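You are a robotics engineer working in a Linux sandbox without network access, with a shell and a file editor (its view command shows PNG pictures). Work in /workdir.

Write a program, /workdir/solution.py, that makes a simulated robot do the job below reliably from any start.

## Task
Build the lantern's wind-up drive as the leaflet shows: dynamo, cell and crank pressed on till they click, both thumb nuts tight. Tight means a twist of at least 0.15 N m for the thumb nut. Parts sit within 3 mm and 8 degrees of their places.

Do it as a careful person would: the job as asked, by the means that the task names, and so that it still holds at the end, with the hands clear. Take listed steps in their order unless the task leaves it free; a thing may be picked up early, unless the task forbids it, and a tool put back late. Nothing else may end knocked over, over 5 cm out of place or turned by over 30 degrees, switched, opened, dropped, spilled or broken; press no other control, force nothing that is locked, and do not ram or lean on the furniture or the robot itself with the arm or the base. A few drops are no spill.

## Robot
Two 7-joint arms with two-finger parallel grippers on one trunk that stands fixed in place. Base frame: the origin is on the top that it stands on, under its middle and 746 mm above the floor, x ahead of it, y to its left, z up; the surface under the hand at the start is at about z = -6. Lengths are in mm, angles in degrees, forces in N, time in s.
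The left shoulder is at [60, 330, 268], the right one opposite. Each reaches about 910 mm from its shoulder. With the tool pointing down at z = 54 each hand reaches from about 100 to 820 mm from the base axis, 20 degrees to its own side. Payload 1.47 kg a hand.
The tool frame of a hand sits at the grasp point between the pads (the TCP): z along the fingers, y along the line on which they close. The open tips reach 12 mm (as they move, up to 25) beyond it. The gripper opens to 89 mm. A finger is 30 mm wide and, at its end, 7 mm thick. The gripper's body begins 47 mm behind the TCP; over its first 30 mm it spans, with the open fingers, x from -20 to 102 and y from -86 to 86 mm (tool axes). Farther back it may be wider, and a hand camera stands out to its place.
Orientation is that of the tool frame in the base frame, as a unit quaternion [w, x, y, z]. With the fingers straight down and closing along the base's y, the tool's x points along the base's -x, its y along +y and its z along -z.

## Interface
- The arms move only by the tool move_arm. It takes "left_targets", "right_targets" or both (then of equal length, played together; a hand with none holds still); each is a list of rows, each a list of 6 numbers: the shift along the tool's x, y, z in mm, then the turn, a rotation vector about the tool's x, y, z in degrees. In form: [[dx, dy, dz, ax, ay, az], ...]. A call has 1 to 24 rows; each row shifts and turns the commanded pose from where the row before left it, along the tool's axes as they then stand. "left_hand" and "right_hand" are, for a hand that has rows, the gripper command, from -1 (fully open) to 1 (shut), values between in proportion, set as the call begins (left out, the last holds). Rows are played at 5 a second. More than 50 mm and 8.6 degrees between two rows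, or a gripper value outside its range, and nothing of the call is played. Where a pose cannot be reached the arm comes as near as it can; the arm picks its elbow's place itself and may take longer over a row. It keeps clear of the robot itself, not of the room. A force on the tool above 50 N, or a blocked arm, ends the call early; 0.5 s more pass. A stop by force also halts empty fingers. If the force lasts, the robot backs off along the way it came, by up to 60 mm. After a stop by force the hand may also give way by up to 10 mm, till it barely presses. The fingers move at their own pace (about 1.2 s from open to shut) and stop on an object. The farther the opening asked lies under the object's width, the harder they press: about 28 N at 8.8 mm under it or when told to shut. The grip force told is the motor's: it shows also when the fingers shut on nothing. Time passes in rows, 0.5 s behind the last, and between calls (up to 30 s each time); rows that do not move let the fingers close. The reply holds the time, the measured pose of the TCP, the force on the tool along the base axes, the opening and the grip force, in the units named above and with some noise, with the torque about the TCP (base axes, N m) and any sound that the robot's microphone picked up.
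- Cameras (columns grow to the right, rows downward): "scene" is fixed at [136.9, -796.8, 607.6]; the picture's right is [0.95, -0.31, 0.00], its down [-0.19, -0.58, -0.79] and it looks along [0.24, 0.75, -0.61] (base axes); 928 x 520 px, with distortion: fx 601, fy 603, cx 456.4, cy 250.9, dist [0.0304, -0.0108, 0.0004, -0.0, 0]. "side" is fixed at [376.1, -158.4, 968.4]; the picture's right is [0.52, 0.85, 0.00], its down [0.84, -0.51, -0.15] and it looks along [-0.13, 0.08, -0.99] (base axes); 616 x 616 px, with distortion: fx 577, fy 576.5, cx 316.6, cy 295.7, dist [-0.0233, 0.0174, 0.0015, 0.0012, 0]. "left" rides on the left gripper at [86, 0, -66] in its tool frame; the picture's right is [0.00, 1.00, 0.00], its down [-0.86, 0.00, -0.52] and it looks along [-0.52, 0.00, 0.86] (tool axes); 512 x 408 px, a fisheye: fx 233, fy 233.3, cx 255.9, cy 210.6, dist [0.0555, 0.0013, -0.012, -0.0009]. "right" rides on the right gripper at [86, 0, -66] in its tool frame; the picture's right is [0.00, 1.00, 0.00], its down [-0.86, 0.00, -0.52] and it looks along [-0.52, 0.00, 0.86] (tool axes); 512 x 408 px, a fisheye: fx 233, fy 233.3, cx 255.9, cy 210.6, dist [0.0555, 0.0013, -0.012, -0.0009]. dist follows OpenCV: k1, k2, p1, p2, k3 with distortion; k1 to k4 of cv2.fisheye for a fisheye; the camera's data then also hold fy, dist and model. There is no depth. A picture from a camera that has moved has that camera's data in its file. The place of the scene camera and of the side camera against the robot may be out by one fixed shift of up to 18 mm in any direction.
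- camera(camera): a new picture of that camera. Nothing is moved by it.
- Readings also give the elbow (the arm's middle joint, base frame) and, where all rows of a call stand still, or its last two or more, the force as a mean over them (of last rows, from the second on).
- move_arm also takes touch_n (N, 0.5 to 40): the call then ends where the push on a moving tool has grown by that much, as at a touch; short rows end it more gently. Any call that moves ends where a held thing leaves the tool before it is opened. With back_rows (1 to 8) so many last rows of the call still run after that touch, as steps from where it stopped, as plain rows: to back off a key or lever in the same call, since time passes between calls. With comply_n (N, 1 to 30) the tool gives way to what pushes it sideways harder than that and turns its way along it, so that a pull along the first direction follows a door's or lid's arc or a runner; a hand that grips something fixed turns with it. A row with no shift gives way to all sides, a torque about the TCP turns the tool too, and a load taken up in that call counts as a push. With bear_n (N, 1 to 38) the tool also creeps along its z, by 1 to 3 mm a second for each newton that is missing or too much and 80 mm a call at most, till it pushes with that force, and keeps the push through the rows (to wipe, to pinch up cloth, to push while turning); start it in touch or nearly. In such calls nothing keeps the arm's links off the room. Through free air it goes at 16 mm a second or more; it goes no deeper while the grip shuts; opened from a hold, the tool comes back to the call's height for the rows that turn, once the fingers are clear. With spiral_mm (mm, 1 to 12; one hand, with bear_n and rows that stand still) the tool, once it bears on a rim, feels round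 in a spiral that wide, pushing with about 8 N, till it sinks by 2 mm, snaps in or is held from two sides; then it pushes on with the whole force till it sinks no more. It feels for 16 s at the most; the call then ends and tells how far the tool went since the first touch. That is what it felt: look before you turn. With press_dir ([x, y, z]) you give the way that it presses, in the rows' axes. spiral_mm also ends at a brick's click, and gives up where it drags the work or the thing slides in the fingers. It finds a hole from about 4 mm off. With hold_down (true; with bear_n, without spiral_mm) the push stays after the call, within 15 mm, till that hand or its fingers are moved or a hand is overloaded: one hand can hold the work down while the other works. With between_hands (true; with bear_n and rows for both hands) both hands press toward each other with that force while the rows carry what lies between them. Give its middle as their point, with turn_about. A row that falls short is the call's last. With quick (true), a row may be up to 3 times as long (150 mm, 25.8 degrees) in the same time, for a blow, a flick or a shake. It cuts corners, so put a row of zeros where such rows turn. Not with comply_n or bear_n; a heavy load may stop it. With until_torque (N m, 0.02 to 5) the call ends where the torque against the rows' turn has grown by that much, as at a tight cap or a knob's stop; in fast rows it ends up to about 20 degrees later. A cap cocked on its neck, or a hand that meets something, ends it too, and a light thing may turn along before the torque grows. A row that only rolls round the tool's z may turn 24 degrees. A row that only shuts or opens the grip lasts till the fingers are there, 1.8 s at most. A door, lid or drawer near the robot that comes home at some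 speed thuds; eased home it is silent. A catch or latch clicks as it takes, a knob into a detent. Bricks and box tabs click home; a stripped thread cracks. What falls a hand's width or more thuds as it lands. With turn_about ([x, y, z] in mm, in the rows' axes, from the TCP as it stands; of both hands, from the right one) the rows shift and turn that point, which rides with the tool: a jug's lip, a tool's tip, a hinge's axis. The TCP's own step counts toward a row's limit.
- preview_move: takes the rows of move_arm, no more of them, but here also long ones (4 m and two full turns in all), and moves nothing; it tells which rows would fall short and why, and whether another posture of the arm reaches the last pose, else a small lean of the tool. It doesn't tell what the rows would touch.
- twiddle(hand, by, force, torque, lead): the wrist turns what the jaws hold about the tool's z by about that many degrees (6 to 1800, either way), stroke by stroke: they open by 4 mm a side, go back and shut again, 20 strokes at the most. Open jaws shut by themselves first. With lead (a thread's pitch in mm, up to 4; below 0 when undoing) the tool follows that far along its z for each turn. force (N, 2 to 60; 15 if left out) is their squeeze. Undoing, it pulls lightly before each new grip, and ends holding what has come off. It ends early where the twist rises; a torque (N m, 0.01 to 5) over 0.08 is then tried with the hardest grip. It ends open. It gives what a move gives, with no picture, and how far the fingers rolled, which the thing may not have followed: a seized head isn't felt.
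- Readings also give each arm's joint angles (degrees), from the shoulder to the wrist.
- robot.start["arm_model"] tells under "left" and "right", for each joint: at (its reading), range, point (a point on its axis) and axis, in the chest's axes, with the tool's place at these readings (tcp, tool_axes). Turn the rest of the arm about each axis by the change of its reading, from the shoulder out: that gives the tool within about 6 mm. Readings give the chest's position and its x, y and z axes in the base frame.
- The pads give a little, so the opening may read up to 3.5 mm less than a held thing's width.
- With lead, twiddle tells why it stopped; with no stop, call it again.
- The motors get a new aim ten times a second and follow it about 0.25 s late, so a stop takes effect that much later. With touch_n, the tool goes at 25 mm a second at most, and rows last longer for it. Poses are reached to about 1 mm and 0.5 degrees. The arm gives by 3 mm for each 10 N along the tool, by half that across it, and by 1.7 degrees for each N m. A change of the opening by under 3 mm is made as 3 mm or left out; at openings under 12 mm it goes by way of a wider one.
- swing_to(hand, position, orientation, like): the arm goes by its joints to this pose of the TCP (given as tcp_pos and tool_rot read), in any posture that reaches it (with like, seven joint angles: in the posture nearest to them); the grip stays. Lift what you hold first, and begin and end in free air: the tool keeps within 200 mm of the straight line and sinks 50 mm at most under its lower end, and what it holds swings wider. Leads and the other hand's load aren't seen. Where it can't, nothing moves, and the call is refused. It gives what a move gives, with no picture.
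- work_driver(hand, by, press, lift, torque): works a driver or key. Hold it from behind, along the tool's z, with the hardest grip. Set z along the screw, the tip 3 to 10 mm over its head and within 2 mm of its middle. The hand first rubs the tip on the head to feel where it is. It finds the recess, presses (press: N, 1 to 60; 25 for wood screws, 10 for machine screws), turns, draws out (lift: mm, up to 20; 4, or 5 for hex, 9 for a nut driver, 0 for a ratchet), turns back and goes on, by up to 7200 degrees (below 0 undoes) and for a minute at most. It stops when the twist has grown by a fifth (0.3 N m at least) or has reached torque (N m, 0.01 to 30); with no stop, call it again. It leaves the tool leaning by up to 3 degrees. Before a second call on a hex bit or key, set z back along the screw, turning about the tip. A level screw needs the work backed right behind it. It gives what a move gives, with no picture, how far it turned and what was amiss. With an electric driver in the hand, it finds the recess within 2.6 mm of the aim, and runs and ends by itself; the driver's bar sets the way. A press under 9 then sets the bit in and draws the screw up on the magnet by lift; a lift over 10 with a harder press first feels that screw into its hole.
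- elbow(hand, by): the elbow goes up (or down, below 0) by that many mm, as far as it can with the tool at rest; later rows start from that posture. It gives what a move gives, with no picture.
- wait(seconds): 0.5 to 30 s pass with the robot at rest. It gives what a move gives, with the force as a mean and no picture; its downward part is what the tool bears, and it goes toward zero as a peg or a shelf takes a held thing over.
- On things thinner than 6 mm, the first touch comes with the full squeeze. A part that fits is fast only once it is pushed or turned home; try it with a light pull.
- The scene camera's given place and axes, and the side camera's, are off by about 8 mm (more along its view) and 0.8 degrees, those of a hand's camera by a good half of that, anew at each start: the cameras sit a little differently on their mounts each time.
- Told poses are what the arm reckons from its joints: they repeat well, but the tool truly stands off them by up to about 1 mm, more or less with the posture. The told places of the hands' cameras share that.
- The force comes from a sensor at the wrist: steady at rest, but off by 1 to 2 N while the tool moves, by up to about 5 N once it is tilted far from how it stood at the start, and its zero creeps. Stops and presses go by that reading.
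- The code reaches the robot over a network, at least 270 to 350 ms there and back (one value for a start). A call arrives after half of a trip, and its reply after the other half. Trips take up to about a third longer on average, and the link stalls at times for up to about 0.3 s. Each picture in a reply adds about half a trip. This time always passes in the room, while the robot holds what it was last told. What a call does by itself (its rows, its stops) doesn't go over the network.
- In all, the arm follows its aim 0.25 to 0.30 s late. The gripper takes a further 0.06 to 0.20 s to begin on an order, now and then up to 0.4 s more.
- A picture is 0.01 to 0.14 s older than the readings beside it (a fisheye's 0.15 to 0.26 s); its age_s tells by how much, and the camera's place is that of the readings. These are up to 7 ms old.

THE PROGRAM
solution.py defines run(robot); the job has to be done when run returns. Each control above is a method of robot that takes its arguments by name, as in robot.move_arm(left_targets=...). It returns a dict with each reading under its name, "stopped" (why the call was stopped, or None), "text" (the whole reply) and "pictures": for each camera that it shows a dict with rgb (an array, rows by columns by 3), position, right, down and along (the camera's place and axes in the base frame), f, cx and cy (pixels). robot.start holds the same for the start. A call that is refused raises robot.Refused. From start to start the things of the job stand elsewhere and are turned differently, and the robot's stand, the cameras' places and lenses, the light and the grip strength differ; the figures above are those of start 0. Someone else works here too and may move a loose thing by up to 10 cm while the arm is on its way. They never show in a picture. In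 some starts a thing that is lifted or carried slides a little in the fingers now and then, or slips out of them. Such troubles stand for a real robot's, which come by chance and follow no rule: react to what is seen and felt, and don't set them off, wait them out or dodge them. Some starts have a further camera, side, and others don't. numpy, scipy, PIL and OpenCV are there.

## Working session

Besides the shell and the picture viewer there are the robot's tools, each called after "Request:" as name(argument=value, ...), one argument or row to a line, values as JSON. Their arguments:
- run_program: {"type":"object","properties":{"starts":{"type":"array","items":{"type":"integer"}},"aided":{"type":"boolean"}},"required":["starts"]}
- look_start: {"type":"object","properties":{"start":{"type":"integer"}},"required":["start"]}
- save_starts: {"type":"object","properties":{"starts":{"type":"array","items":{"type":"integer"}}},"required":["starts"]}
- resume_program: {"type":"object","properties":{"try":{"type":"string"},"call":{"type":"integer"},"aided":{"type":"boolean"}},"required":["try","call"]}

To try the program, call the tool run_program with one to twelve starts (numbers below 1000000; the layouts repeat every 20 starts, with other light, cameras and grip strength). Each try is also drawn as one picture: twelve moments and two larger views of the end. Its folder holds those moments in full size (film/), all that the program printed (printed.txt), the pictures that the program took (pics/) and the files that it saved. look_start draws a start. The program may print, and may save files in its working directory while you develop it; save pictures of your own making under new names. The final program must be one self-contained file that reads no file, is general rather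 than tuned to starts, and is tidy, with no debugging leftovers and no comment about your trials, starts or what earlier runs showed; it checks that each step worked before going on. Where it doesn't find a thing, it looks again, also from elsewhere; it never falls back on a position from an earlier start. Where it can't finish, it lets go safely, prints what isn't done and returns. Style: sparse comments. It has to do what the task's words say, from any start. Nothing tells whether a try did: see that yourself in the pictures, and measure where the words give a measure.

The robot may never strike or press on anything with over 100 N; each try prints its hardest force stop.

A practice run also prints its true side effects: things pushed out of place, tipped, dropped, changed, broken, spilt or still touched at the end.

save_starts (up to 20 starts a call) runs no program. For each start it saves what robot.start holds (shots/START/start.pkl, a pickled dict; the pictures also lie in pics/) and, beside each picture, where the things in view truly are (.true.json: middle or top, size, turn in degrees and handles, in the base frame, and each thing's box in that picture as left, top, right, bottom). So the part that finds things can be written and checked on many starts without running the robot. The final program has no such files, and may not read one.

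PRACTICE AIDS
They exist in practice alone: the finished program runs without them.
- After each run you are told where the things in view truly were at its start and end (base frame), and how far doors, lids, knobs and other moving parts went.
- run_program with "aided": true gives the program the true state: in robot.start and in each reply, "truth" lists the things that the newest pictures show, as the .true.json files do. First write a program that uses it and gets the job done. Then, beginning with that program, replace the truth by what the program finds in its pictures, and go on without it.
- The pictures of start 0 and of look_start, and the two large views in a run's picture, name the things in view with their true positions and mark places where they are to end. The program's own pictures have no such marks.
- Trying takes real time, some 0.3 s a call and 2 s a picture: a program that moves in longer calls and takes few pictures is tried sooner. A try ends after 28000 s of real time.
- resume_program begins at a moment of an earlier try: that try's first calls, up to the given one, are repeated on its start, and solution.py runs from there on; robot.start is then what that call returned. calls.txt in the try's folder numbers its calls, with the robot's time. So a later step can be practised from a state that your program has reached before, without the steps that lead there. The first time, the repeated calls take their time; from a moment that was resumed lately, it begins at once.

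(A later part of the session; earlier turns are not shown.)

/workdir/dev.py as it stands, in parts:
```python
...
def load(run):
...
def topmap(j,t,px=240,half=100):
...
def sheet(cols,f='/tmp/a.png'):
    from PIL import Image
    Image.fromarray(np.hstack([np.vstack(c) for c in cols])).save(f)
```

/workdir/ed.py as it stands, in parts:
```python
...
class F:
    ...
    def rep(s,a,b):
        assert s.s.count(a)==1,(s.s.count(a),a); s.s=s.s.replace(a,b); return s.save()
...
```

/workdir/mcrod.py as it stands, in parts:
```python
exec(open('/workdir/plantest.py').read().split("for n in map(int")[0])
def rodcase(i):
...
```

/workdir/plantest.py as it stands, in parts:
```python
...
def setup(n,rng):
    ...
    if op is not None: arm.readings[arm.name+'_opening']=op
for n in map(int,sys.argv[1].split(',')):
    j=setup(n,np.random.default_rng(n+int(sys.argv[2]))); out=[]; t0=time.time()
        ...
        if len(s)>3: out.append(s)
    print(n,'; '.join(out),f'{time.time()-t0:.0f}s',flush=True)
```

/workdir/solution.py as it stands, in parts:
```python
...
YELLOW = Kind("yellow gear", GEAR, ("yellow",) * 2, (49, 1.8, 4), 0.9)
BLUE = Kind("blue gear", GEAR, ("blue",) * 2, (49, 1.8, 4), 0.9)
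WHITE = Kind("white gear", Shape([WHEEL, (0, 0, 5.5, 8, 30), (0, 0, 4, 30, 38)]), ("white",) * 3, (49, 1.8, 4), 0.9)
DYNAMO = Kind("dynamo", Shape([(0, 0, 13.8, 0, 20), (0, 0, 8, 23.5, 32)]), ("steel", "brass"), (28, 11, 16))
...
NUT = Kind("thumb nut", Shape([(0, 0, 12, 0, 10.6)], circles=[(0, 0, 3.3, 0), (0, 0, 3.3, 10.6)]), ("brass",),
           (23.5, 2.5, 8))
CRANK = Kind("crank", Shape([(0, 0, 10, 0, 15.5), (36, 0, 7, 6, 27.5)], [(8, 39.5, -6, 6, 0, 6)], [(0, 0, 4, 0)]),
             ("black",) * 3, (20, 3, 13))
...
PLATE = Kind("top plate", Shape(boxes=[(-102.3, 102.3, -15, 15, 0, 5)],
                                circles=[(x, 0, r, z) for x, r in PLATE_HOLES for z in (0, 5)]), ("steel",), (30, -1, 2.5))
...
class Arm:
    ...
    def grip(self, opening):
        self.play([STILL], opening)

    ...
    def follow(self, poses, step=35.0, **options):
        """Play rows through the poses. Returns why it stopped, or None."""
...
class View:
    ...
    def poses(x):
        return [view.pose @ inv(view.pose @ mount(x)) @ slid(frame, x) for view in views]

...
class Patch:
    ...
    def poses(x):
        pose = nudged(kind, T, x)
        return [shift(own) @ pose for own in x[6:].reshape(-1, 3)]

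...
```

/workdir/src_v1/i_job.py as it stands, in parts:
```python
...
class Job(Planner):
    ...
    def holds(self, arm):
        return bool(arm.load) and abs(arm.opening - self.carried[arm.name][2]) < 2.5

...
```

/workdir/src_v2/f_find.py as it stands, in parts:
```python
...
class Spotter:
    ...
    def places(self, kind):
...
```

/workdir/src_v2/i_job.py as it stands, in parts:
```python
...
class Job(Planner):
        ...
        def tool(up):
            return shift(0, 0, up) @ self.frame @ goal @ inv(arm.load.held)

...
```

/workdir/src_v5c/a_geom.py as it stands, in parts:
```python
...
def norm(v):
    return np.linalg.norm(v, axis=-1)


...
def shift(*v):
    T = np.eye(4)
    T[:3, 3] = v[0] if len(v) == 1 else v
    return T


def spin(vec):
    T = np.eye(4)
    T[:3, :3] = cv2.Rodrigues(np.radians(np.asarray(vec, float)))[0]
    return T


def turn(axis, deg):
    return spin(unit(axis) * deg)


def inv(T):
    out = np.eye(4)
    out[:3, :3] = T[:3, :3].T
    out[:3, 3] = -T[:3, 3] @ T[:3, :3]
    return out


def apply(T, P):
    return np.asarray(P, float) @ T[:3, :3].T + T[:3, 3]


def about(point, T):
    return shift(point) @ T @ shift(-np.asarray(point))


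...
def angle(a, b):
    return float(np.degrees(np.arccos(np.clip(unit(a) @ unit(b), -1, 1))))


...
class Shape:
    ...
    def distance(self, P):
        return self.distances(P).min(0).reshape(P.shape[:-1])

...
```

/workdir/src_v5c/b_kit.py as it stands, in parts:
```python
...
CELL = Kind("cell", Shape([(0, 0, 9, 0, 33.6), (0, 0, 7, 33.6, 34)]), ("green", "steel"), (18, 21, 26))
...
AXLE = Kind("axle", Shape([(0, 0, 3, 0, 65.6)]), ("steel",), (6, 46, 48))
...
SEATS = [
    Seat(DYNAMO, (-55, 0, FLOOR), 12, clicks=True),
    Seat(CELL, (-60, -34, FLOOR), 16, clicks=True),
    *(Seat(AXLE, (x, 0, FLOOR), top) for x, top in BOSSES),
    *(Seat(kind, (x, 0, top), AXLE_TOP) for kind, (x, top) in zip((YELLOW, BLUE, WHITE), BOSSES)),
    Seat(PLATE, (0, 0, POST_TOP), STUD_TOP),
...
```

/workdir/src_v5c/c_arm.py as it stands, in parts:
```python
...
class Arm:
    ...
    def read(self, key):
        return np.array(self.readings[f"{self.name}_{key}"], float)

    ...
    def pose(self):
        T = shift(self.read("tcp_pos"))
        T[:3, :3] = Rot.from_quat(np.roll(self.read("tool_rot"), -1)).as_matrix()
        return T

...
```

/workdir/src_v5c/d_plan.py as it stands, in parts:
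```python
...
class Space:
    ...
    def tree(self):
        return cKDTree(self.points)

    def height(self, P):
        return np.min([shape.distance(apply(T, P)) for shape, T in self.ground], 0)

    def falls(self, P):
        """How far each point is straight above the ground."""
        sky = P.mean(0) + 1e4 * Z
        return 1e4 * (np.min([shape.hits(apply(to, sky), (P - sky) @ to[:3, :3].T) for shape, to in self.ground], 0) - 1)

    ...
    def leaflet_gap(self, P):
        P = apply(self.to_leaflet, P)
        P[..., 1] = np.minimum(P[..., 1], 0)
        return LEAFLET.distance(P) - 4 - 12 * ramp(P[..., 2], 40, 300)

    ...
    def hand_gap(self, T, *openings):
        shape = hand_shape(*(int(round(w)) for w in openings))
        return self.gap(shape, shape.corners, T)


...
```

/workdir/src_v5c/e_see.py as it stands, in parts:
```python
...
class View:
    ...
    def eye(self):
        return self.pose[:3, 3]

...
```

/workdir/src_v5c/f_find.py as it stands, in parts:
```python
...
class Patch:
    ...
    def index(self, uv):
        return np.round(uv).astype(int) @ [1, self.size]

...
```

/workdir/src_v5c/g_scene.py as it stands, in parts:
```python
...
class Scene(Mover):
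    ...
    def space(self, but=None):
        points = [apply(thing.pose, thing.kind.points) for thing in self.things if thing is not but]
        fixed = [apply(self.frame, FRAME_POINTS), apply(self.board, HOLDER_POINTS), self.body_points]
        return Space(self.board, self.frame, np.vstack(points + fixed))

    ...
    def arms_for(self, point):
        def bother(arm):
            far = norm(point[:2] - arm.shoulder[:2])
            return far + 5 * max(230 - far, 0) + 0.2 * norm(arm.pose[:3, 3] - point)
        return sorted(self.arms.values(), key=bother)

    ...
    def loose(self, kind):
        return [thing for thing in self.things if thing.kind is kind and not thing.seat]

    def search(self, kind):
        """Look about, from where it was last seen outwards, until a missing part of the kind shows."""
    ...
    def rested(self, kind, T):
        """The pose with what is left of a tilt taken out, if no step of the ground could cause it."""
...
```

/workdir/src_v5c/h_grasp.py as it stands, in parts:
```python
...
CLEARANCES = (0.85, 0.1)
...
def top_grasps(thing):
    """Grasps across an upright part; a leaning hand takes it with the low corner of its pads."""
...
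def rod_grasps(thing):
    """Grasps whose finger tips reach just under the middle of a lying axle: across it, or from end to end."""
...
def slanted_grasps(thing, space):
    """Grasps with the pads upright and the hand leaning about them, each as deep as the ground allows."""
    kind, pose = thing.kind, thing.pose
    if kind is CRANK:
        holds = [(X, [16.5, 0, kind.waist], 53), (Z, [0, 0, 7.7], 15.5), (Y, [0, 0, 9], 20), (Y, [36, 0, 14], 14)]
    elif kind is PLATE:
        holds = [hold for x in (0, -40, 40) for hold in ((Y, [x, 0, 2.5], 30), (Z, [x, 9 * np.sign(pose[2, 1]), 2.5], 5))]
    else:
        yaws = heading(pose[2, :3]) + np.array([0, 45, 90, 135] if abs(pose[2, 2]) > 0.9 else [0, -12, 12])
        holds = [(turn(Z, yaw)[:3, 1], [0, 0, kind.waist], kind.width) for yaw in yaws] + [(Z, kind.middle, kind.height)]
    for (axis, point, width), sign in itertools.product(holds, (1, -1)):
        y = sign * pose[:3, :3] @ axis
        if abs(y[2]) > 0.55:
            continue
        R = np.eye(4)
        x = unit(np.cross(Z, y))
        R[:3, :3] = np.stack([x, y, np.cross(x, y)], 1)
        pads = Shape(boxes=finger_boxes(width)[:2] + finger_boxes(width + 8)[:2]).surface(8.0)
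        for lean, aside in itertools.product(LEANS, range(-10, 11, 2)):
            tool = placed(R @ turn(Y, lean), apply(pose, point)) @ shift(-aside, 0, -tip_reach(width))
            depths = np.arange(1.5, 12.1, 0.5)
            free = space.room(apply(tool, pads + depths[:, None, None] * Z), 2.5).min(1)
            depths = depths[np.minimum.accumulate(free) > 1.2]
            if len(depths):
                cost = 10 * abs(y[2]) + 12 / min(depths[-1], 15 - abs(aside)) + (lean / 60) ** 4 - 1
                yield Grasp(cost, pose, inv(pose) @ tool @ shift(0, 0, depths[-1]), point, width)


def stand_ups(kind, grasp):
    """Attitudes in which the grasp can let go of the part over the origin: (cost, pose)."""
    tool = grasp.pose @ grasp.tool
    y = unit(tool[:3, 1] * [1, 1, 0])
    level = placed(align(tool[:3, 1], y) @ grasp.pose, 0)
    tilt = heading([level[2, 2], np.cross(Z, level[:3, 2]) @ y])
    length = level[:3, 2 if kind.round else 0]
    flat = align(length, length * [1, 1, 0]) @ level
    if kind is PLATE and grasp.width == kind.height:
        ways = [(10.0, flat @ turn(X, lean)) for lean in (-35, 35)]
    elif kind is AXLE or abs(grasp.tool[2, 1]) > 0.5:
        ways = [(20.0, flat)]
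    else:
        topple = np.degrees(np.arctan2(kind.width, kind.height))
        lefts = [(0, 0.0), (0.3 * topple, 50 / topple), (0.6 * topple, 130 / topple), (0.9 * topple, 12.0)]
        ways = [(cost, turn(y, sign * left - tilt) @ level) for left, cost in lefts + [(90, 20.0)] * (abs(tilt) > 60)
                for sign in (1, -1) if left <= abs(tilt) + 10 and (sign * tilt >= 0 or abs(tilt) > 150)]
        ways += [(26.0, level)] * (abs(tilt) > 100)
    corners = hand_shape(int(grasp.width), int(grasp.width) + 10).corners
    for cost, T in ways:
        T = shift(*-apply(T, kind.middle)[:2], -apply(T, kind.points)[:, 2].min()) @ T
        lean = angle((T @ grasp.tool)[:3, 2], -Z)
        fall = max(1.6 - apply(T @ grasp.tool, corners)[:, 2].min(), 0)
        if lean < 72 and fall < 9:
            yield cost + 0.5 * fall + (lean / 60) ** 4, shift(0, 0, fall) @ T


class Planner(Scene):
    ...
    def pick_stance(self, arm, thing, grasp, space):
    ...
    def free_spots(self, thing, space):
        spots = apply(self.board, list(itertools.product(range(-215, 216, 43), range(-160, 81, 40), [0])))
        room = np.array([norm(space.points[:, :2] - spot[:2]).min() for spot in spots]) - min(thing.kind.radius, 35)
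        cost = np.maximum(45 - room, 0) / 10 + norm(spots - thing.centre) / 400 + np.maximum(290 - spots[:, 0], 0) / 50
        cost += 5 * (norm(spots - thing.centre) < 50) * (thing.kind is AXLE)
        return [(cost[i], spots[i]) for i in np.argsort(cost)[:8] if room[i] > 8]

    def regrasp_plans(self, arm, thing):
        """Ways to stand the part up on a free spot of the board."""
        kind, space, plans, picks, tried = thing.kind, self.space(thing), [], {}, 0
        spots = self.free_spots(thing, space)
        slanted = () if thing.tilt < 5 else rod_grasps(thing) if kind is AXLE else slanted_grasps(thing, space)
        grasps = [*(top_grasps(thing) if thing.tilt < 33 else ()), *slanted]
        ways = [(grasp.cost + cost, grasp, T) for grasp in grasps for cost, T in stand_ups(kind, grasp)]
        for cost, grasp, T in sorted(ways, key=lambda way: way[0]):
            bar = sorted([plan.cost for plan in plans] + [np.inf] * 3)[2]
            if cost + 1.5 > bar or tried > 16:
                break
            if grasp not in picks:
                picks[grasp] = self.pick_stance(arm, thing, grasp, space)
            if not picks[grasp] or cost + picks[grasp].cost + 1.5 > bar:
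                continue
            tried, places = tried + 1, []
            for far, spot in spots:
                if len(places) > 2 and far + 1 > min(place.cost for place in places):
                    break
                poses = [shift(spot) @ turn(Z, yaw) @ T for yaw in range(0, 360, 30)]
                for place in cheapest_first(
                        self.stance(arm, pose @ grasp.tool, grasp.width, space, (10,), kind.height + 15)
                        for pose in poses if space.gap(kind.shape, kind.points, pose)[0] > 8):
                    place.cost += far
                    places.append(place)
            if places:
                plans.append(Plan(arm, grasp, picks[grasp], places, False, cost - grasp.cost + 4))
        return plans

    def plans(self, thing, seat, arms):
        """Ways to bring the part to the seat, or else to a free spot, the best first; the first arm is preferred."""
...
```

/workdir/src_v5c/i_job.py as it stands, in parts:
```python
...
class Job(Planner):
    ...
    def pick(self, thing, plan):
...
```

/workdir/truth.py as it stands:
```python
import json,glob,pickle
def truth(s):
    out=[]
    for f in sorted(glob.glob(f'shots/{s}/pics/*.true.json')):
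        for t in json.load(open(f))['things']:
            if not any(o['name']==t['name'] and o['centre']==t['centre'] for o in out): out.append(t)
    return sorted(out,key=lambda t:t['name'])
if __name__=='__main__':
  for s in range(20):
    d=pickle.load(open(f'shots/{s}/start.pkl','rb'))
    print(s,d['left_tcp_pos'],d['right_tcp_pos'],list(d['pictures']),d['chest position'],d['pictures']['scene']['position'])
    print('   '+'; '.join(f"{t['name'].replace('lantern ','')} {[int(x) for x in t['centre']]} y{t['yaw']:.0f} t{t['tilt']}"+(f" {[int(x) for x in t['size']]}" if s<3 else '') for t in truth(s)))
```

```bash
cd /workdir && sed -n 1,30p plantest.py | cut -c1-200 && cat > mc2.py <<'E'
# multi-step: random dropped poses, how many moves until a direct plan?
exec(open('/workdir/plantest.py').read().split("for n in map(int")[0])
def com(kind):
    P=np.random.default_rng(0).uniform(kind.points.min(0),kind.points.max(0),(20000,3)); c=P[kind.shape.distance(P)<0].mean(0); return c*(Z if kind.round else [1,0,1])
def drop(sp,kind,T):
    c=com(kind)
    for _ in range(40):
        P,centre=apply(T,kind.points),apply(T,c)
        lv=np.c_[np.ones(len(P)),np.radians(np.cross(P-centre,Z)[:,:2])]
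        lift,*tilt=linprog([1,0,0],-lv,sp.falls(P),bounds=[(None,None),(-4,4),(-4,4)]).x
        T=shift(0,0,lift)@about(centre,spin([*tilt,0]))@T
        if norm(tilt)<0.2: break
    return T
def case(i):
    rng=np.random.default_rng(i); seat=SEATS[rng.choice([0,0,1,1,5,6,7,7,9,11,11])]
    while True:
        j=setup(int(rng.integers(20)),rng)
        for s in SEATS[:SEATS.index(seat)]:
            x=j.loose(s.kind)[0]; x.seat=s; x.pose=j.frame@s.pose
        th=j.loose(seat.kind)[0]; sp=j.space(th)
        p=apply(j.board,[rng.uniform(-270,270),rng.uniform(-215,120),60])
        if norm(p[:2])<100 or min(norm(p[:2]-a.shoulder[:2]) for a in j.arms.values())<140: continue
        R=np.eye(4); R[:3,:3]=Rot.random(random_state=int(rng.integers(1e6))).as_matrix()
        T=drop(sp,th.kind,shift(p)@R@shift(-th.kind.middle)); P=apply(T,th.kind.points)
        if sp.tree.query(P)[0].min()<2.5 or sp.leaflet_gap(P).min()<-4 or sp.height(P).min()<-1: continue
        th.pose=j.rested(th.kind,T); return j,th,seat,rng
def story(i):
    j,th,seat,rng=case(i); o=[f'{i} {th.kind.name[:5]} {apply(inv(j.board),th.centre).round().astype(int)[:2].tolist()} x{j.board[0,3]:.0f}'.replace(', ',',')]
    for n in range(7):
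        ps=j.plans(th,seat,j.arms_for(th.centre)); o.append(f'{th.tilt:.0f}')
        if not ps: return o+['NOPLAN']
        p=ps[0]
        if p.direct: return o+[f'ok{n}']
        j.tried.append(p.pick.tool); T=p.places[0].tool@inv(p.grasp.tool)
        th.pose=j.rested(th.kind,drop(j.space(th),th.kind,shift(*rng.normal(0,2,2),0)@about(T[:3,3],spin(rng.normal(0,2,3)))@T))
    return o+['LOOP']
if len(sys.argv)>2:
  for i in (range(int(sys.argv[1]),int(sys.argv[2])) if sys.argv[1]!='-' else map(int,sys.argv[2:])):
    t0=time.time(); print(*story(i),f'{time.time()-t0:.0f}s',flush=True)
E
export OMP_NUM_THREADS=1 OPENBLAS_NUM_THREADS=1; (timeout 560 python3 mc2.py 0 100 > /tmp/m0 2>&1 & timeout 560 python3 mc2.py 100 200 > /tmp/m1 2>&1; wait); cat /tmp/m0 /tmp/m1 | awk '{print $(NF-1)}' | sort | uniq -c | tr '\n' ' '; grep -hv 'ok[012] ' /tmp/m0 /tmp/m1
```

```text
exec(open('/workdir/dev.py').read())
from truth import truth
NAMES={'storage cell':CELL,'lantern crank':CRANK,**KINDS}
def setup(n,rng):
    j=Job(Fake(n)); tr=truth(n)
    f=[t for t in tr if 'frame' in t['name']][0]
    j.frame=j.board=shift(*f['centre'][:2],f['foot_top_z'][0])@turn(Z,f['yaw']); j.levels={h:j.frame[2,3] for h in HANDS}
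    sp=j.space()
    for t in tr:
        k=NAMES.get(t['name'])
        if not k: continue
        c=np.array(t['centre'],float); best=None
        for a in (rng.permutation(np.arange(0,360,15)) if t['tilt']>3 else [0]):
            R=turn(Z,t['yaw']) if t['tilt']<=3 else turn(Z,a)@turn(X,t['tilt']) if k.round else turn(Z,t['yaw'])@turn(X,t['tilt']*(1 if a<180 else -1))
            T=shift(c)@R@shift(-k.middle)
            lift=next(u for u in np.arange(-8,15,.25) if sp.height(apply(T,k.points)+u*Z).min()>0)
            if best is None or abs(lift)<best[0]-0.5: best=(abs(lift),shift(0,0,lift)@T)
        j.things.append(Thing(k,best[1]))
    return j
def put(arm,T,q=None,op=None):
    q=arm.chain.posture(T) if q is None else arm.chain.solve(T,q)
    arm.readings.update({arm.name+'_tcp_pos':T[:3,3],arm.name+'_tool_rot':np.roll(Rot.from_matrix(T[:3,:3]).as_quat(),1),arm.name+'_joint angles':q}); arm.aim=T
    if op is not None: arm.readings[arm.name+'_opening']=op
for n in map(int,sys.argv[1].split(',')):
    j=setup(n,np.random.default_rng(n+int(sys.argv[2]))); out=[]; t0=time.time()
    for seat in SEATS:
        th=min(j.loose(seat.kind),key=lambda t:t.tilt,default=None); s=seat.kind.name.split()[-1 if seat.kind in (NUT,PLATE) else 0][:3]
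        if th is None: out.append(s+'?'); continue
        for it in range(4):
            ps=j.plans(th,seat,j.arms_for(th.centre))
      5 NOPLAN      28 ok0      54 ok1      14 ok2       2 ok3 2 crank [-207,109] x362 90 90 90 0 ok3 18s
32 crank [-85,116] x363 0 NOPLAN 2s
122 crank [41,115] x380 90 NOPLAN 10s
125 yello [49,-113] x376 0 NOPLAN 30s
128 white [80,119] x354 0 NOPLAN 19s
129 white [54,-117] x367 0 NOPLAN 31s
143 crank [166,67] x398 163 163 90 0 ok3 23s
```

```bash
cd /workdir && cat > /tmp/s.py <<'E'
from ed import F
f=F('h_grasp.py')
f.rep('''        cost += 5 * (norm(spots - thing.centre) < 50) * (thing.kind is AXLE)
''','''        cost += 5 * (norm(spots - thing.centre) < 50) + np.maximum(130 - space.leaflet_gap(spots), 0) / 25
''')
f.rep('''                    place.cost += far
''','''                    place.cost += far + 2 * max((place.tool @ inv(grasp.tool))[:, 2] @ self.board[:, 1], 0)
''')
E
python3 - < /tmp/s.py; sed -i 's/rng=np.random.default_rng(i); seat=SEATS\[rng.choice(\[0,0,1,1,5,6,7,7,9,11,11\])\]/rng=np.random.default_rng(i); seat=SEATS[rng.choice([0,0,1,1,5,6,7,7,9,11,11] if i<1000 else [0,1,1,9])]/; s/rng.uniform(-215,120),60/rng.uniform(-215 if i<1000 else 60,120),60/' mc2.py; export OMP_NUM_THREADS=1 OPENBLAS_NUM_THREADS=1; (timeout 560 python3 mc2.py 1000 1100 > /tmp/m0 2>&1 & timeout 560 python3 mc2.py 200 300 > /tmp/m1 2>&1; wait); cat /tmp/m0 /tmp/m1 | awk '{print $(NF-1)}' | sort | uniq -c | tr '\n' ' '; grep -hv 'ok[012] ' /tmp/m0 /tmp/m1; for r in runs/01[2478]_*; do grep -h -E "## @[0-9]+ (plan|inspect|TROUBLE)" $(find $r -name log.txt); done | python3 -c "
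import sys,re,collections
d=collections.defaultdict(list);last=None
for l in sys.stdin:
    m=re.search(r'plan (.*) (left|right) False.* left (\S+)',l)
    if m: last=(m.group(1),round(float(m.group(3)))); continue
    m=re.search(r'inspect (.*?) \S+ \[\S+\] (\S+)',l)
    if m and last: d[last].append(round(float(m.group(2))))
    last=None
for k in sorted(d): print(k,sum(x<12 for x in d[k]),'/',len(d[k]),end='; ')"
```

```text
      1 LOOP       2 NOPLAN      14 ok0      58 ok1      12 ok2 1002 cell [-38,81] x367 180 180 180 180 180 180 180 LOOP 71s
1009 cell [-21,116] x316 90 NOPLAN 18s
1026 cell [-42,111] x408 90 NOPLAN 18s
('cell', 0) 25 / 27; ('cell', 8) 12 / 12; ('cell', 17) 10 / 10; ('cell', 25) 0 / 4; ('cell', 90) 0 / 15; ('cell', 179) 0 / 6; ('crank', 11) 3 / 3; ('crank', 22) 37 / 37; ('crank', 32) 1 / 1; ('crank', 90) 0 / 15; ('dynamo', 12) 5 / 5; ('dynamo', 25) 1 / 1; ('thumb nut', 0) 14 / 14; ('thumb nut', 39) 6 / 6; ('yellow gear', 62) 0 / 1; 
```

```bash
cd /workdir && cat > /tmp/s.py <<'E'
exec(open('mc2.py').read())
for i in (1002,1009,1026):
    j,t,seat,_=case(i); sp=j.space(t); j.clearance=0.1
    print(i,(inv(j.board)@t.pose)[:3,2],t.tilt)
    gs=list(slanted_grasps(t,sp)); ways=[(g.cost+c,g,T) for g in gs for c,T in stand_ups(CELL,g)]; print(len(gs),len(ways))
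    for arm in j.arms.values():
        seen=set();o=[]
        for c,g,T in sorted(ways,key=lambda w:w[0]):
            key=(round(angle((g.pose@g.tool)[:3,2],-Z)),round(angle(T[:3,2],Z)),int(g.width))
            if key in seen: continue
            p=j.pick_stance(arm,t,g,sp)
            if p: seen.add(key); o.append((round(float(c),1),key,round(float(p.cost),1)))
            if len(o)>7: break
        print(arm.name,o)
    best=sorted(((min(sp.hand_gap(g.pose@g.tool,g.width,g.width+5)),g) for g in gs),key=lambda b:-b[0])[:3]
    print([(round(float(b),1),g.width,(inv(j.board)@g.pose@g.tool)[:3,2]) for b,g in best], [(x.kind.name,apply(inv(j.board),x.centre).round()) for x in j.things if x is not t and norm(x.centre-t.centre)<70])
E
python3 - < /tmp/s.py | sed 's/array//g'
```

```text
1002 [-0.  0. -1.] 179.99988538426658
478 474
left [(26.9, (0, 180, 18), 2.2), (27.3, (10, 180, 18), 1.9), (27.4, (20, 180, 18), 1.8), (27.9, (33, 180, 18), 1.8), (28.5, (45, 180, 18), 1.9), (33.3, (20, 90, 18), 1.1)]
right [(26.9, (0, 180, 18), 2.2), (27.3, (10, 180, 18), 2.3), (27.4, (20, 180, 18), 2.9), (27.9, (33, 180, 18), 2.4), (28.5, (45, 180, 18), 2.3), (33.3, (20, 90, 18), 0.9)]
[(2.4, 18, ([-0.15, -0.09, -0.98])), (2.0, 18, ([-0.15, -0.09, -0.98])), (1.9, 18, ([ 0.09, -0.15, -0.98]))] []
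1009 [-0.61  0.8  -0.  ] 90.00011396369236
360 545
left []
right []
[(-4.0, 18, ([-0.33,  0.43, -0.84])), (-4.0, 18, ([-0.33,  0.43, -0.84])), (-4.0, 18, ([-0.33,  0.43, -0.84]))] []
1026 [-0.82  0.57  0.  ] 89.99989733669197
360 545
left []
right []
[(-1.4, 18, ([-0.58,  0.41, -0.71])), (-1.6, np.float64(34.0), ([ 0.41,  0.58, -0.71])), (-1.7, 18, ([ 0.26,  0.07, -0.96]))] []
```

```bash
cd /workdir && cat > /tmp/s.py <<'E'
from ed import F
f=F('h_grasp.py')
f.rep('''        holds = [(turn(Z, yaw)[:3, 1], [0, 0, kind.waist], kind.width) for yaw in yaws] + [(Z, kind.middle, kind.height)]
''','''        holds = [(turn(Z, yaw)[:3, 1], z * Z, kind.width) for yaw in yaws for z in {kind.waist, min(kind.waist, 8)}]
        holds.append((Z, kind.middle, kind.height))
''')
f.rep('''(lean / 60) ** 4 - 1
''','''(lean / 60) ** 4 - 1
                cost += kind.round * max(kind.waist - point[2], 0) / 4
''')
f.rep('(0.9 * topple, 12.0)','(0.75 * topple, 12.0)').rep('[(26.0, level)]','[(40.0, level)]')
E
python3 - < /tmp/s.py; export OMP_NUM_THREADS=1 OPENBLAS_NUM_THREADS=1; (timeout 1700 python3 mc2.py 1000 1200 > /tmp/m0 2>&1 & timeout 1700 python3 mc2.py 300 600 > /tmp/m1 2>&1; wait); cat /tmp/m0 /tmp/m1 | awk '{print $(NF-1)}' | sort | uniq -c | tr '\n' ' '; grep -hv 'ok[0123] ' /tmp/m0 /tmp/m1
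```

```text
Still running in the background as job /tmp/bash_jobs.1000/8dd507bf3fe3 (pid 12398).
```

```bash
cat /tmp/bash_jobs.1000/8dd507bf3fe3/stdout; cat /tmp/m0 /tmp/m1 | grep -E 'yello|blue|white' | grep -E ' 1[0-9][0-9] ' | cut -d' ' -f2,5- | head -14 | tr '\n' ';'
```

```text
      2 NOPLAN      45 ok0     126 ok1      33 ok2       1 ok3 1042 thumb [-81,117] x367 0 NOPLAN 13s
360 crank [-81,75] x326 0 NOPLAN 5s
white 139 0 ok1 15s;yello 148 90 0 ok2 28s;yello 180 180 90 0 ok3 33s;white 125 0 ok1 12s;blue x354 148 0 ok1 22s;white 125 90 0 ok2 18s;white 125 0 ok1 12s;white 139 0 ok1 13s;white 125 0 ok1 12s;white 125 0 ok1 9s;white 125 0 ok1 13s;
```

```bash
cd /workdir && cat > /tmp/s.py <<'E'
exec(open('mc2.py').read())
ims=[]
for i in (360,1042):
    j,t,seat,_=case(i); sp=j.space(t); j.clearance=0.1
    gs=list(top_grasps(t)); g2=list(slanted_grasps(t,sp))
    for G in gs,g2:
        best=sorted(((min(sp.hand_gap(g.pose@g.tool,g.width,g.width+5)),g) for g in G),key=lambda b:-b[0])[:40]
        print(i,[(round(float(b),1),g.width,(inv(j.board)@g.pose@g.tool)[:3,2],[bool(j.pick_stance(a,t,g,sp)) for a in j.arms.values()]) for b,g in best[:3]])
    ims.append([topmap(j,t)])
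sheet(ims)
E
python3 - < /tmp/s.py | sed 's/array//g'
```

```text
360 [(-2.9, 20, ([-0.5 , -0.05, -0.87]), [False, False]), (-2.9, 20, ([-0.5 , -0.05, -0.87]), [False, False]), (-2.9, 20, ([-0.5 , -0.05, -0.87]), [False, False])]
360 [(2.5, 14, ([ 0.91,  0.1 , -0.41]), [True, True]), (1.9, 14, ([ 0.83,  0.09, -0.54]), [True, True]), (1.7, 53, ([-0.02,  0.17, -0.98]), [True, True])]
1042 [(-1.0, 23.5, ([-0.06,  0.5 , -0.87]), [False, False]), (-1.3, 23.5, ([ 0.07,  0.5 , -0.87]), [False, False]), (-1.6, 23.5, ([-0.06,  0.5 , -0.87]), [False, False])]
1042 [(1.4, 23.5, ([ 0.,  0., -1.]), [True, True]), (0.5, 23.5, ([-0.01,  0.54, -0.84]), [True, True]), (-0.1, 23.5, ([ 0.,  0., -1.]), [False, False])]
```

```bash
cd /workdir && cat > /tmp/s.py <<'E'
from ed import F
f=F('h_grasp.py')
f.rep('''        slanted = () if thing.tilt < 5 else rod_grasps(thing) if kind is AXLE else slanted_grasps(thing, space)
        grasps = [*(top_grasps(thing) if thing.tilt < 33 else ()), *slanted]
''','''        grasps = list(top_grasps(thing)) if thing.tilt < 33 else []
        if thing.tilt > 5 or kind is not AXLE and self.clearance < CLEARANCES[0]:
            grasps += rod_grasps(thing) if kind is AXLE else slanted_grasps(thing, space)
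''')
E
python3 - < /tmp/s.py; export OMP_NUM_THREADS=1 OPENBLAS_NUM_THREADS=1; (python3 mc2.py - 360 1042 32 122 & python3 mc2.py - 125 128 129 1009 1026; wait)
cat > drop.py <<'E'


# dev only: lets go of parts on their way, to practise the recovery
_reach, _left = Arm.reach, None
def reach(self, poses):
    global _left
    if self.load:
        rng = np.random.default_rng(int(abs(self.pose[0, 3]) * 100))
        if _left is None:
            kinds = [DYNAMO, CELL, AXLE, YELLOW, BLUE, WHITE, PLATE, NUT, CRANK]
            _left = {kinds[i]: 1 for i in rng.choice(9, 4, replace=False, p=np.array([1, 1, 2, 1.5, 1.5, 2, 3, 1.5, 1.5]) / 15)}
        if _left.get(self.load.thing.kind):
            _left[self.load.thing.kind] -= 1
            far = np.cumsum([0] + [norm(a[:3, 3] - b[:3, 3]) for a, b in zip(poses, poses[1:])])
            self.follow(poses[:max(1, int(np.searchsorted(far, rng.uniform(0.15, 1.0) * far[-2])))])
            if self.load.thing.kind is AXLE: self.follow([self.aim @ turn([*rng.normal(size=2), 0], 10)])
            self.grip(self.opening + 14); self.grip(0)
    return _reach(self, poses)
Arm.reach = reach
CAP = 1500
E
cat src/[a-z]_*.py dbg.py drop.py > solution.py; python3 -c "import solution"; cp -r src src_v5d
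```

```text
360 crank [-81,75] x326 0 0 ok1 11s
1042 thumb [-81,117] x367 0 0 ok1 15s
32 crank [-85,116] x363 0 NOPLAN 10s
122 crank [41,115] x380 90 NOPLAN 10s
125 yello [49,-113] x376 0 0 ok1 47s
128 white [80,119] x354 0 NOPLAN 27s
129 white [54,-117] x367 0 NOPLAN 44s
1009 cell [-21,116] x316 90 90 0 ok2 42s
1026 cell [-42,111] x408 90 90 0 ok2 36s
```

Request:
run_program(
  starts=[304,305,306,307,309,310,316,317],
  aided=true,
)

```text
start 304: the program ran to its end; ended at 2013 s after 836 calls; force stops 0; side effects: none; picture: runs/019_start304/film.png
truly, at the start (base frame, mm): axle middle [221.0, 181.0, 33.0], turned -86.0 degrees; axle middle [224.0, 136.0, 33.0], turned -86.0 degrees; axle middle [227.0, 91.0, 33.0], turned -86.0 degrees; yellow gear middle [449.0, 141.0, 9.0], turned -13.0 degrees; blue gear middle [237.0, 253.0, 0.0], turned 9.0 degrees; white gear middle [260.0, -232.0, 19.0], turned -28.0 degrees; top plate middle [238.0, -59.0, 14.0], turned -86.0 degrees; dynamo middle [153.0, 104.0, 11.0], turned 36.0 degrees; storage cell middle [178.0, 36.0, 9.0], turned 93.0 degrees; thumb nut middle [314.0, -310.0, -4.0], turned -122.0 degrees; thumb nut middle [464.0, -121.0, 5.0], turned 40.0 degrees; lantern crank middle [456.0, -296.0, 1.0], turned 18.0 degrees; leaflet middle [604.0, -8.0, 132.0], turned -86.0 degrees; lantern drive frame middle [376.0, -24.0, 38.0], turned -86.0 degrees; project board middle [441.0, -20.0, 5.0], turned -86.0 degrees
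truly, at the end (base frame, mm): axle middle [376.0, -70.0, 39.0], turned -147.0 degrees; axle middle [374.0, -37.0, 39.0], turned -130.0 degrees; axle middle [373.0, -5.0, 39.0], turned -101.0 degrees; yellow gear middle [372.0, -5.0, 39.0], turned 65.0 degrees; blue gear middle [374.0, -37.0, 49.0], turned -2.0 degrees; white gear middle [376.0, -70.0, 69.0], turned -115.0 degrees; top plate middle [374.0, -27.0, 64.0], turned -87.0 degrees; dynamo middle [371.0, 27.0, 22.0], turned 3.0 degrees; storage cell middle [337.0, 31.0, 23.0], turned 50.0 degrees; thumb nut middle [379.0, -117.0, 72.0], turned -111.0 degrees; thumb nut middle [369.0, 62.0, 72.0], turned 69.0 degrees; lantern crank middle [378.0, -87.0, 94.0], turned -85.0 degrees
Trying again: the dynamo slipped out
Trying again: the axle slipped out
Trying again: the thumb nut slipped out
Trying again: the crank slipped out
Done: the drive is built, its three press fits have clicked and both nuts are tight.
calls 836 cpu 405 clock 2012.9

start 305: the program ran to its end; ended at 2127 s after 911 calls; force stops 0; side effects: none; picture: runs/019_start305/film.png
truly, at the start (base frame, mm): axle middle [234.0, 104.0, 38.0], turned -93.0 degrees; axle middle [231.0, 59.0, 38.0], turned -93.0 degrees; axle middle [229.0, 14.0, 38.0], turned -93.0 degrees; yellow gear middle [364.0, 94.0, 15.0], turned 74.0 degrees; blue gear middle [236.0, 168.0, 11.0], turned -35.0 degrees; white gear middle [420.0, -278.0, 24.0], turned 13.0 degrees; top plate middle [220.0, -136.0, 20.0], turned -93.0 degrees; dynamo middle [191.0, 63.0, 21.0], turned -177.0 degrees; storage cell middle [360.0, 170.0, 5.0], turned 76.0 degrees; thumb nut middle [167.0, -110.0, 11.0], turned 49.0 degrees; thumb nut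 middle [254.0, -394.0, 2.0], turned -113.0 degrees; lantern crank middle [334.0, -268.0, 14.0], turned -80.0 degrees; leaflet middle [590.0, -131.0, 138.0], turned -93.0 degrees; lantern drive frame middle [362.0, -119.0, 44.0], turned -93.0 degrees; project board middle [426.0, -122.0, 11.0], turned -93.0 degrees
truly, at the end (base frame, mm): axle middle [355.0, -159.0, 44.0], turned -153.0 degrees; axle middle [357.0, -127.0, 44.0], turned -136.0 degrees; axle middle [359.0, -94.0, 44.0], turned -50.0 degrees; yellow gear middle [359.0, -94.0, 45.0], turned 48.0 degrees; blue gear middle [357.0, -126.0, 55.0], turned -39.0 degrees; white gear middle [354.0, -160.0, 74.0], turned -20.0 degrees; top plate middle [357.0, -116.0, 70.0], turned -93.0 degrees; dynamo middle [360.0, -62.0, 28.0], turned 7.0 degrees; storage cell middle [327.0, -55.0, 29.0], turned -74.0 degrees; thumb nut middle [352.0, -207.0, 78.0], turned 55.0 degrees; thumb nut middle [363.0, -27.0, 78.0], turned -1.0 degrees; lantern crank middle [354.0, -177.0, 100.0], turned -92.0 degrees
Trying again: the dynamo slipped out
Trying again: the yellow gear slipped out
Trying again: the thumb nut slipped out
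Trying again: something is in the way at the thumb nut
Trying again: the crank slipped out
Trying again: the crank slipped out
Done: the drive is built, its three press fits have clicked and both nuts are tight.
calls 911 cpu 410 clock 2126.7

start 306: the program ran to its end; ended at 2069 s after 918 calls; force stops 1, the hardest at 68 N; side effects: none; picture: runs/019_start306/film.png
truly, at the start (base frame, mm): axle middle [266.0, 167.0, 38.0], turned -89.0 degrees; axle middle [267.0, 122.0, 38.0], turned -89.0 degrees; axle middle [267.0, 77.0, 38.0], turned -89.0 degrees; yellow gear middle [388.0, 216.0, 14.0], turned -37.0 degrees; blue gear middle [492.0, 114.0, 15.0], turned 103.0 degrees; white gear middle [327.0, -334.0, 19.0], turned 172.0 degrees; top plate middle [268.0, -73.0, 20.0], turned -89.0 degrees; dynamo middle [504.0, 28.0, 21.0], turned -147.0 degrees; storage cell middle [312.0, -99.0, 14.0], turned 109.0 degrees; thumb nut middle [428.0, -216.0, 11.0], turned 156.0 degrees; thumb nut middle [272.0, -246.0, 11.0], turned 85.0 degrees; lantern crank middle [204.0, -215.0, 10.0], turned 155.0 degrees; lantern drive frame middle [408.0, -47.0, 43.0], turned -89.0 degrees; project board middle [473.0, -47.0, 11.0], turned -89.0 degrees; leaflet middle [637.0, -45.0, 138.0], turned -89.0 degrees
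truly, at the end (base frame, mm): axle middle [405.0, -84.0, 44.0], turned -127.0 degrees; axle middle [405.0, -51.0, 44.0], turned -61.0 degrees; axle middle [405.0, -18.0, 44.0], turned -52.0 degrees; yellow gear middle [405.0, -19.0, 44.0], turned -51.0 degrees; blue gear middle [405.0, -51.0, 54.0], turned 57.0 degrees; white gear middle [405.0, -84.0, 74.0], turned 171.0 degrees; top plate middle [406.0, -41.0, 69.0], turned -90.0 degrees; dynamo middle [406.0, 14.0, 27.0], turned 32.0 degrees; storage cell middle [372.0, 20.0, 28.0], turned 37.0 degrees; thumb nut middle [404.0, -131.0, 77.0], turned 131.0 degrees; thumb nut middle [407.0, 49.0, 77.0], turned 94.0 degrees; lantern crank middle [405.0, -101.0, 100.0], turned -91.0 degrees
Trying again: the dynamo slipped out
Trying again: the blue gear slipped out
Trying again: the top plate slipped out
Trying again: the crank slipped out
Trying again: no free way for the left arm
Trying again: the crank does not sit in its place
Done: the drive is built, its three press fits have clicked and both nuts are tight.
calls 918 cpu 398 clock 2068.4

start 307: the program ran to its end; ended at 3328 s after 1233 calls; force stops 0; side effects: none; picture: runs/019_start307/film.png
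truly, at the start (base frame, mm): axle middle [245.0, 107.0, 34.0], turned -94.0 degrees; axle middle [241.0, 62.0, 34.0], turned -94.0 degrees; axle middle [238.0, 17.0, 34.0], turned -94.0 degrees; yellow gear middle [446.0, 99.0, 10.0], turned 174.0 degrees; blue gear middle [309.0, 97.0, 10.0], turned 179.0 degrees; white gear middle [302.0, -386.0, 17.0], turned 23.0 degrees; top plate middle [226.0, -132.0, 15.0], turned -94.0 degrees; dynamo middle [457.0, -84.0, 17.0], turned 110.0 degrees; storage cell middle [393.0, 158.0, 1.0], turned 39.0 degrees; thumb nut middle [290.0, -31.0, 6.0], turned 174.0 degrees; thumb nut middle [456.0, -157.0, 6.0], turned 90.0 degrees; lantern crank middle [197.0, -290.0, 9.0], turned -104.0 degrees; leaflet middle [595.0, -136.0, 133.0], turned -94.0 degrees; project board middle [432.0, -124.0, 6.0], turned -94.0 degrees; lantern drive frame middle [367.0, -118.0, 39.0], turned -94.0 degrees
truly, at the end (base frame, mm): axle middle [363.0, -154.0, 40.0], turned -65.0 degrees; axle middle [366.0, -121.0, 40.0], turned -112.0 degrees; axle middle [370.0, -89.0, 40.0], turned -125.0 degrees; yellow gear middle [369.0, -89.0, 40.0], turned -162.0 degrees; blue gear middle [366.0, -121.0, 50.0], turned -63.0 degrees; white gear middle [363.0, -155.0, 70.0], turned 35.0 degrees; top plate middle [368.0, -111.0, 65.0], turned -95.0 degrees; dynamo middle [373.0, -57.0, 23.0], turned 40.0 degrees; storage cell middle [339.0, -48.0, 24.0], turned 135.0 degrees; thumb nut middle [359.0, -201.0, 73.0], turned -167.0 degrees; thumb nut middle [376.0, -22.0, 73.0], turned 50.0 degrees; lantern crank middle [362.0, -172.0, 95.0], turned -95.0 degrees
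Trying again: the dynamo slipped out
Trying again: the yellow gear slipped out
Trying again: the blue gear slipped out
Trying again: the white gear slipped out
Trying again: the thumb nut slipped out
Trying again: the thumb nut is not where it was
Trying again: no way to take hold of the thumb nut
Trying again: no way to take hold of the thumb nut
Trying again: no way to take hold of the thumb nut
Trying again: no way to take hold of the thumb nut
Trying again: no way to take hold of the thumb nut
Trying again: no way to take hold of the thumb nut
Trying again: no way to take hold of the thumb nut
Trying again: no way to take hold of the thumb nut
Trying again: no way to take hold of the thumb nut
Trying again: no way to take hold of the thumb nut
Trying again: no way to take hold of the thumb nut
Trying again: no way to take hold of the thumb nut
Trying again: no way to take hold of the thumb nut
Trying again: the thumb nut does not sit in its place
Trying again: the crank slipped out
Done: the drive is built, its three press fits have clicked and both nuts are tight.
calls 1233 cpu 1369 clock 3327.2

start 309: the program ran to its end; ended at 3030 s after 1286 calls; force stops 0; side effects: none; picture: runs/019_start309/film.png
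truly, at the start (base frame, mm): axle middle [205.0, 138.0, 33.0], turned -84.0 degrees; axle middle [210.0, 93.0, 33.0], turned -84.0 degrees; axle middle [215.0, 49.0, 33.0], turned -84.0 degrees; yellow gear middle [152.0, 94.0, 10.0], turned 2.0 degrees; blue gear middle [284.0, 199.0, 8.0], turned -116.0 degrees; white gear middle [253.0, -343.0, 17.0], turned 6.0 degrees; top plate middle [231.0, -100.0, 15.0], turned -84.0 degrees; dynamo middle [276.0, -2.0, 16.0], turned 126.0 degrees; storage cell middle [189.0, -106.0, 9.0], turned 69.0 degrees; thumb nut middle [472.0, -163.0, 6.0], turned 164.0 degrees; thumb nut middle [456.0, -337.0, -3.0], turned 53.0 degrees; lantern crank middle [393.0, -293.0, 9.0], turned -14.0 degrees; lantern drive frame middle [367.0, -60.0, 38.0], turned -84.0 degrees; leaflet middle [595.0, -35.0, 133.0], turned -84.0 degrees; project board middle [432.0, -53.0, 6.0], turned -84.0 degrees
truly, at the end (base frame, mm): axle middle [370.0, -69.0, 39.0], turned -42.0 degrees; axle middle [373.0, -102.0, 39.0], turned 68.0 degrees; axle middle [367.0, -37.0, 39.0], turned -159.0 degrees; yellow gear middle [367.0, -37.0, 39.0], turned 52.0 degrees; blue gear middle [370.0, -70.0, 49.0], turned -156.0 degrees; white gear middle [373.0, -102.0, 69.0], turned 12.0 degrees; top plate middle [370.0, -59.0, 64.0], turned -85.0 degrees; dynamo middle [364.0, -4.0, 22.0], turned 41.0 degrees; storage cell middle [330.0, -3.0, 24.0], turned -157.0 degrees; thumb nut middle [361.0, 30.0, 72.0], turned -1.0 degrees; thumb nut middle [377.0, -149.0, 72.0], turned 49.0 degrees; lantern crank middle [375.0, -120.0, 95.0], turned -84.0 degrees
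Trying again: the dynamo is not where it was
Trying again: the dynamo slipped out
Trying again: the axle slipped out
Trying again: the axle slipped out
Trying again: the axle slipped out
Trying again: the axle slipped out
Trying again: the blue gear slipped out
Trying again: the top plate slipped out
Trying again: a thumb nut is not tight
Trying again: the crank slipped out
Trying again: the crank slipped out
Trying again: the crank is not where it was
Trying again: the crank slipped out
Done: the drive is built, its three press fits have clicked and both nuts are tight.
calls 1286 cpu 731 clock 3029.7

start 310: the program ran to its end; ended at 2118 s after 905 calls; force stops 0; side effects: none; picture: runs/019_start310/film.png
truly, at the start (base frame, mm): axle middle [226.0, 296.0, 36.0], turned -84.0 degrees; axle middle [230.0, 252.0, 36.0], turned -84.0 degrees; axle middle [235.0, 207.0, 36.0], turned -84.0 degrees; yellow gear middle [351.0, 374.0, 8.0], turned -148.0 degrees; blue gear middle [481.0, 373.0, 11.0], turned -149.0 degrees; white gear middle [239.0, -114.0, 22.0], turned 169.0 degrees; top plate middle [249.0, 57.0, 17.0], turned -84.0 degrees; dynamo middle [271.0, 331.0, 19.0], turned -19.0 degrees; storage cell middle [189.0, 134.0, 12.0], turned 133.0 degrees; thumb nut middle [458.0, 212.0, 8.0], turned -140.0 degrees; thumb nut middle [372.0, -188.0, -1.0], turned -21.0 degrees; lantern crank middle [492.0, -144.0, 11.0], turned 46.0 degrees; lantern drive frame middle [386.0, 96.0, 41.0], turned -84.0 degrees; project board middle [451.0, 103.0, 8.0], turned -84.0 degrees; leaflet middle [614.0, 119.0, 135.0], turned -84.0 degrees
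truly, at the end (base frame, mm): axle middle [387.0, 88.0, 42.0], turned -101.0 degrees; axle middle [385.0, 121.0, 42.0], turned -94.0 degrees; axle middle [390.0, 56.0, 42.0], turned -147.0 degrees; yellow gear middle [384.0, 121.0, 42.0], turned -158.0 degrees; blue gear middle [387.0, 88.0, 52.0], turned -144.0 degrees; white gear middle [390.0, 56.0, 72.0], turned 174.0 degrees; top plate middle [387.0, 99.0, 67.0], turned -85.0 degrees; dynamo middle [382.0, 153.0, 25.0], turned -122.0 degrees; storage cell middle [348.0, 155.0, 26.0], turned 15.0 degrees; thumb nut middle [394.0, 9.0, 75.0], turned -131.0 degrees; thumb nut middle [379.0, 188.0, 75.0], turned -39.0 degrees; lantern crank middle [392.0, 39.0, 97.0], turned -85.0 degrees
Trying again: the dynamo slipped out
Trying again: something is in the way at the dynamo
Trying again: the axle slipped out
Trying again: the white gear slipped out
Trying again: the top plate slipped out
Trying again: the crank slipped out
Done: the drive is built, its three press fits have clicked and both nuts are tight.
calls 905 cpu 388 clock 2117.2

start 316: the program ran to its end; ended at 2486 s after 1024 calls; force stops 0; side effects: none; picture: runs/019_start316/film.png
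truly, at the start (base frame, mm): axle middle [247.0, 245.0, 36.0], turned -92.0 degrees; axle middle [245.0, 200.0, 36.0], turned -92.0 degrees; axle middle [244.0, 155.0, 36.0], turned -92.0 degrees; yellow gear middle [450.0, 295.0, 10.0], turned 25.0 degrees; blue gear middle [374.0, 305.0, 9.0], turned -169.0 degrees; white gear middle [409.0, -251.0, 19.0], turned 4.0 degrees; top plate middle [239.0, 5.0, 18.0], turned -92.0 degrees; dynamo middle [181.0, 7.0, 19.0], turned 24.0 degrees; storage cell middle [469.0, -45.0, 12.0], turned 145.0 degrees; thumb nut middle [195.0, -244.0, 0.0], turned -89.0 degrees; thumb nut middle [188.0, -172.0, 9.0], turned -29.0 degrees; lantern crank middle [456.0, -120.0, 12.0], turned 94.0 degrees; lantern drive frame middle [380.0, 26.0, 41.0], turned -92.0 degrees; leaflet middle [609.0, 19.0, 136.0], turned -92.0 degrees; project board middle [445.0, 24.0, 9.0], turned -92.0 degrees
truly, at the end (base frame, mm): axle middle [380.0, -15.0, 42.0], turned -151.0 degrees; axle middle [380.0, 17.0, 42.0], turned -136.0 degrees; axle middle [382.0, 50.0, 42.0], turned -151.0 degrees; yellow gear middle [382.0, 50.0, 42.0], turned 0.0 degrees; blue gear middle [380.0, 17.0, 52.0], turned -172.0 degrees; white gear middle [380.0, -16.0, 72.0], turned 2.0 degrees; top plate middle [382.0, 28.0, 67.0], turned -92.0 degrees; dynamo middle [383.0, 82.0, 25.0], turned 68.0 degrees; storage cell middle [349.0, 88.0, 27.0], turned -45.0 degrees; thumb nut middle [384.0, 117.0, 75.0], turned -118.0 degrees; thumb nut middle [378.0, -63.0, 75.0], turned 20.0 degrees; lantern crank middle [380.0, -33.0, 98.0], turned -91.0 degrees
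Trying again: the cell slipped out
Trying again: the axle slipped out
Trying again: the axle slipped out
Trying again: the yellow gear slipped out
Trying again: the thumb nut slipped out
Trying again: the crank is not where it was
Trying again: the crank slipped out
Done: the drive is built, its three press fits have clicked and both nuts are tight.
calls 1024 cpu 501 clock 2485.6

start 317: the program ran to its end; ended at 1438 s after 768 calls; force stops 0; side effects: none; picture: runs/019_start317/film.png
truly, at the start (base frame, mm): axle middle [196.0, 219.0, 37.0], turned -88.0 degrees; axle middle [197.0, 174.0, 37.0], turned -88.0 degrees; axle middle [198.0, 129.0, 37.0], turned -88.0 degrees; yellow gear middle [306.0, 243.0, 14.0], turned -138.0 degrees; blue gear middle [464.0, 271.0, 14.0], turned 54.0 degrees; white gear middle [321.0, -192.0, 23.0], turned 90.0 degrees; top plate middle [202.0, -21.0, 19.0], turned -88.0 degrees; dynamo middle [130.0, -65.0, 15.0], turned -96.0 degrees; storage cell middle [157.0, -13.0, 13.0], turned -111.0 degrees; thumb nut middle [449.0, -241.0, 10.0], turned -45.0 degrees; thumb nut middle [209.0, -251.0, 10.0], turned 76.0 degrees; lantern crank middle [365.0, -265.0, 8.0], turned -9.0 degrees; leaflet middle [570.0, 15.0, 137.0], turned -88.0 degrees; lantern drive frame middle [342.0, 8.0, 42.0], turned -88.0 degrees; project board middle [407.0, 10.0, 10.0], turned -88.0 degrees
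truly, at the end (base frame, mm): axle middle [196.0, 219.0, 37.0], turned -88.0 degrees; axle middle [197.0, 174.0, 37.0], turned -88.0 degrees; axle middle [198.0, 129.0, 37.0], turned -88.0 degrees; yellow gear middle [306.0, 243.0, 14.0], turned -138.0 degrees; blue gear middle [464.0, 271.0, 14.0], turned 54.0 degrees; white gear middle [321.0, -192.0, 23.0], turned 90.0 degrees; top plate middle [202.0, -21.0, 19.0], turned -88.0 degrees; dynamo middle [341.0, 64.0, 26.0], turned 176.0 degrees; storage cell middle [188.0, 533.0, 4.0], turned -84.0 degrees; thumb nut middle [449.0, -241.0, 10.0], turned -45.0 degrees; thumb nut middle [209.0, -251.0, 10.0], turned 76.0 degrees; lantern crank middle [365.0, -265.0, 8.0], turned -9.0 degrees
Trying again: the dynamo slipped out
Trying again: the cell slipped out
Trying again: no cell is to be seen
Trying again: no cell is to be seen
Trying again: no cell is to be seen
Trying again: no cell is to be seen
Trying again: no cell is to be seen
Stopped because no cell is to be seen. Not fitted: cell, axle, axle, axle, yellow gear, blue gear, white gear, top plate, thumb nut, thumb nut, crank.
calls 768 cpu 263 clock 1437.5
```

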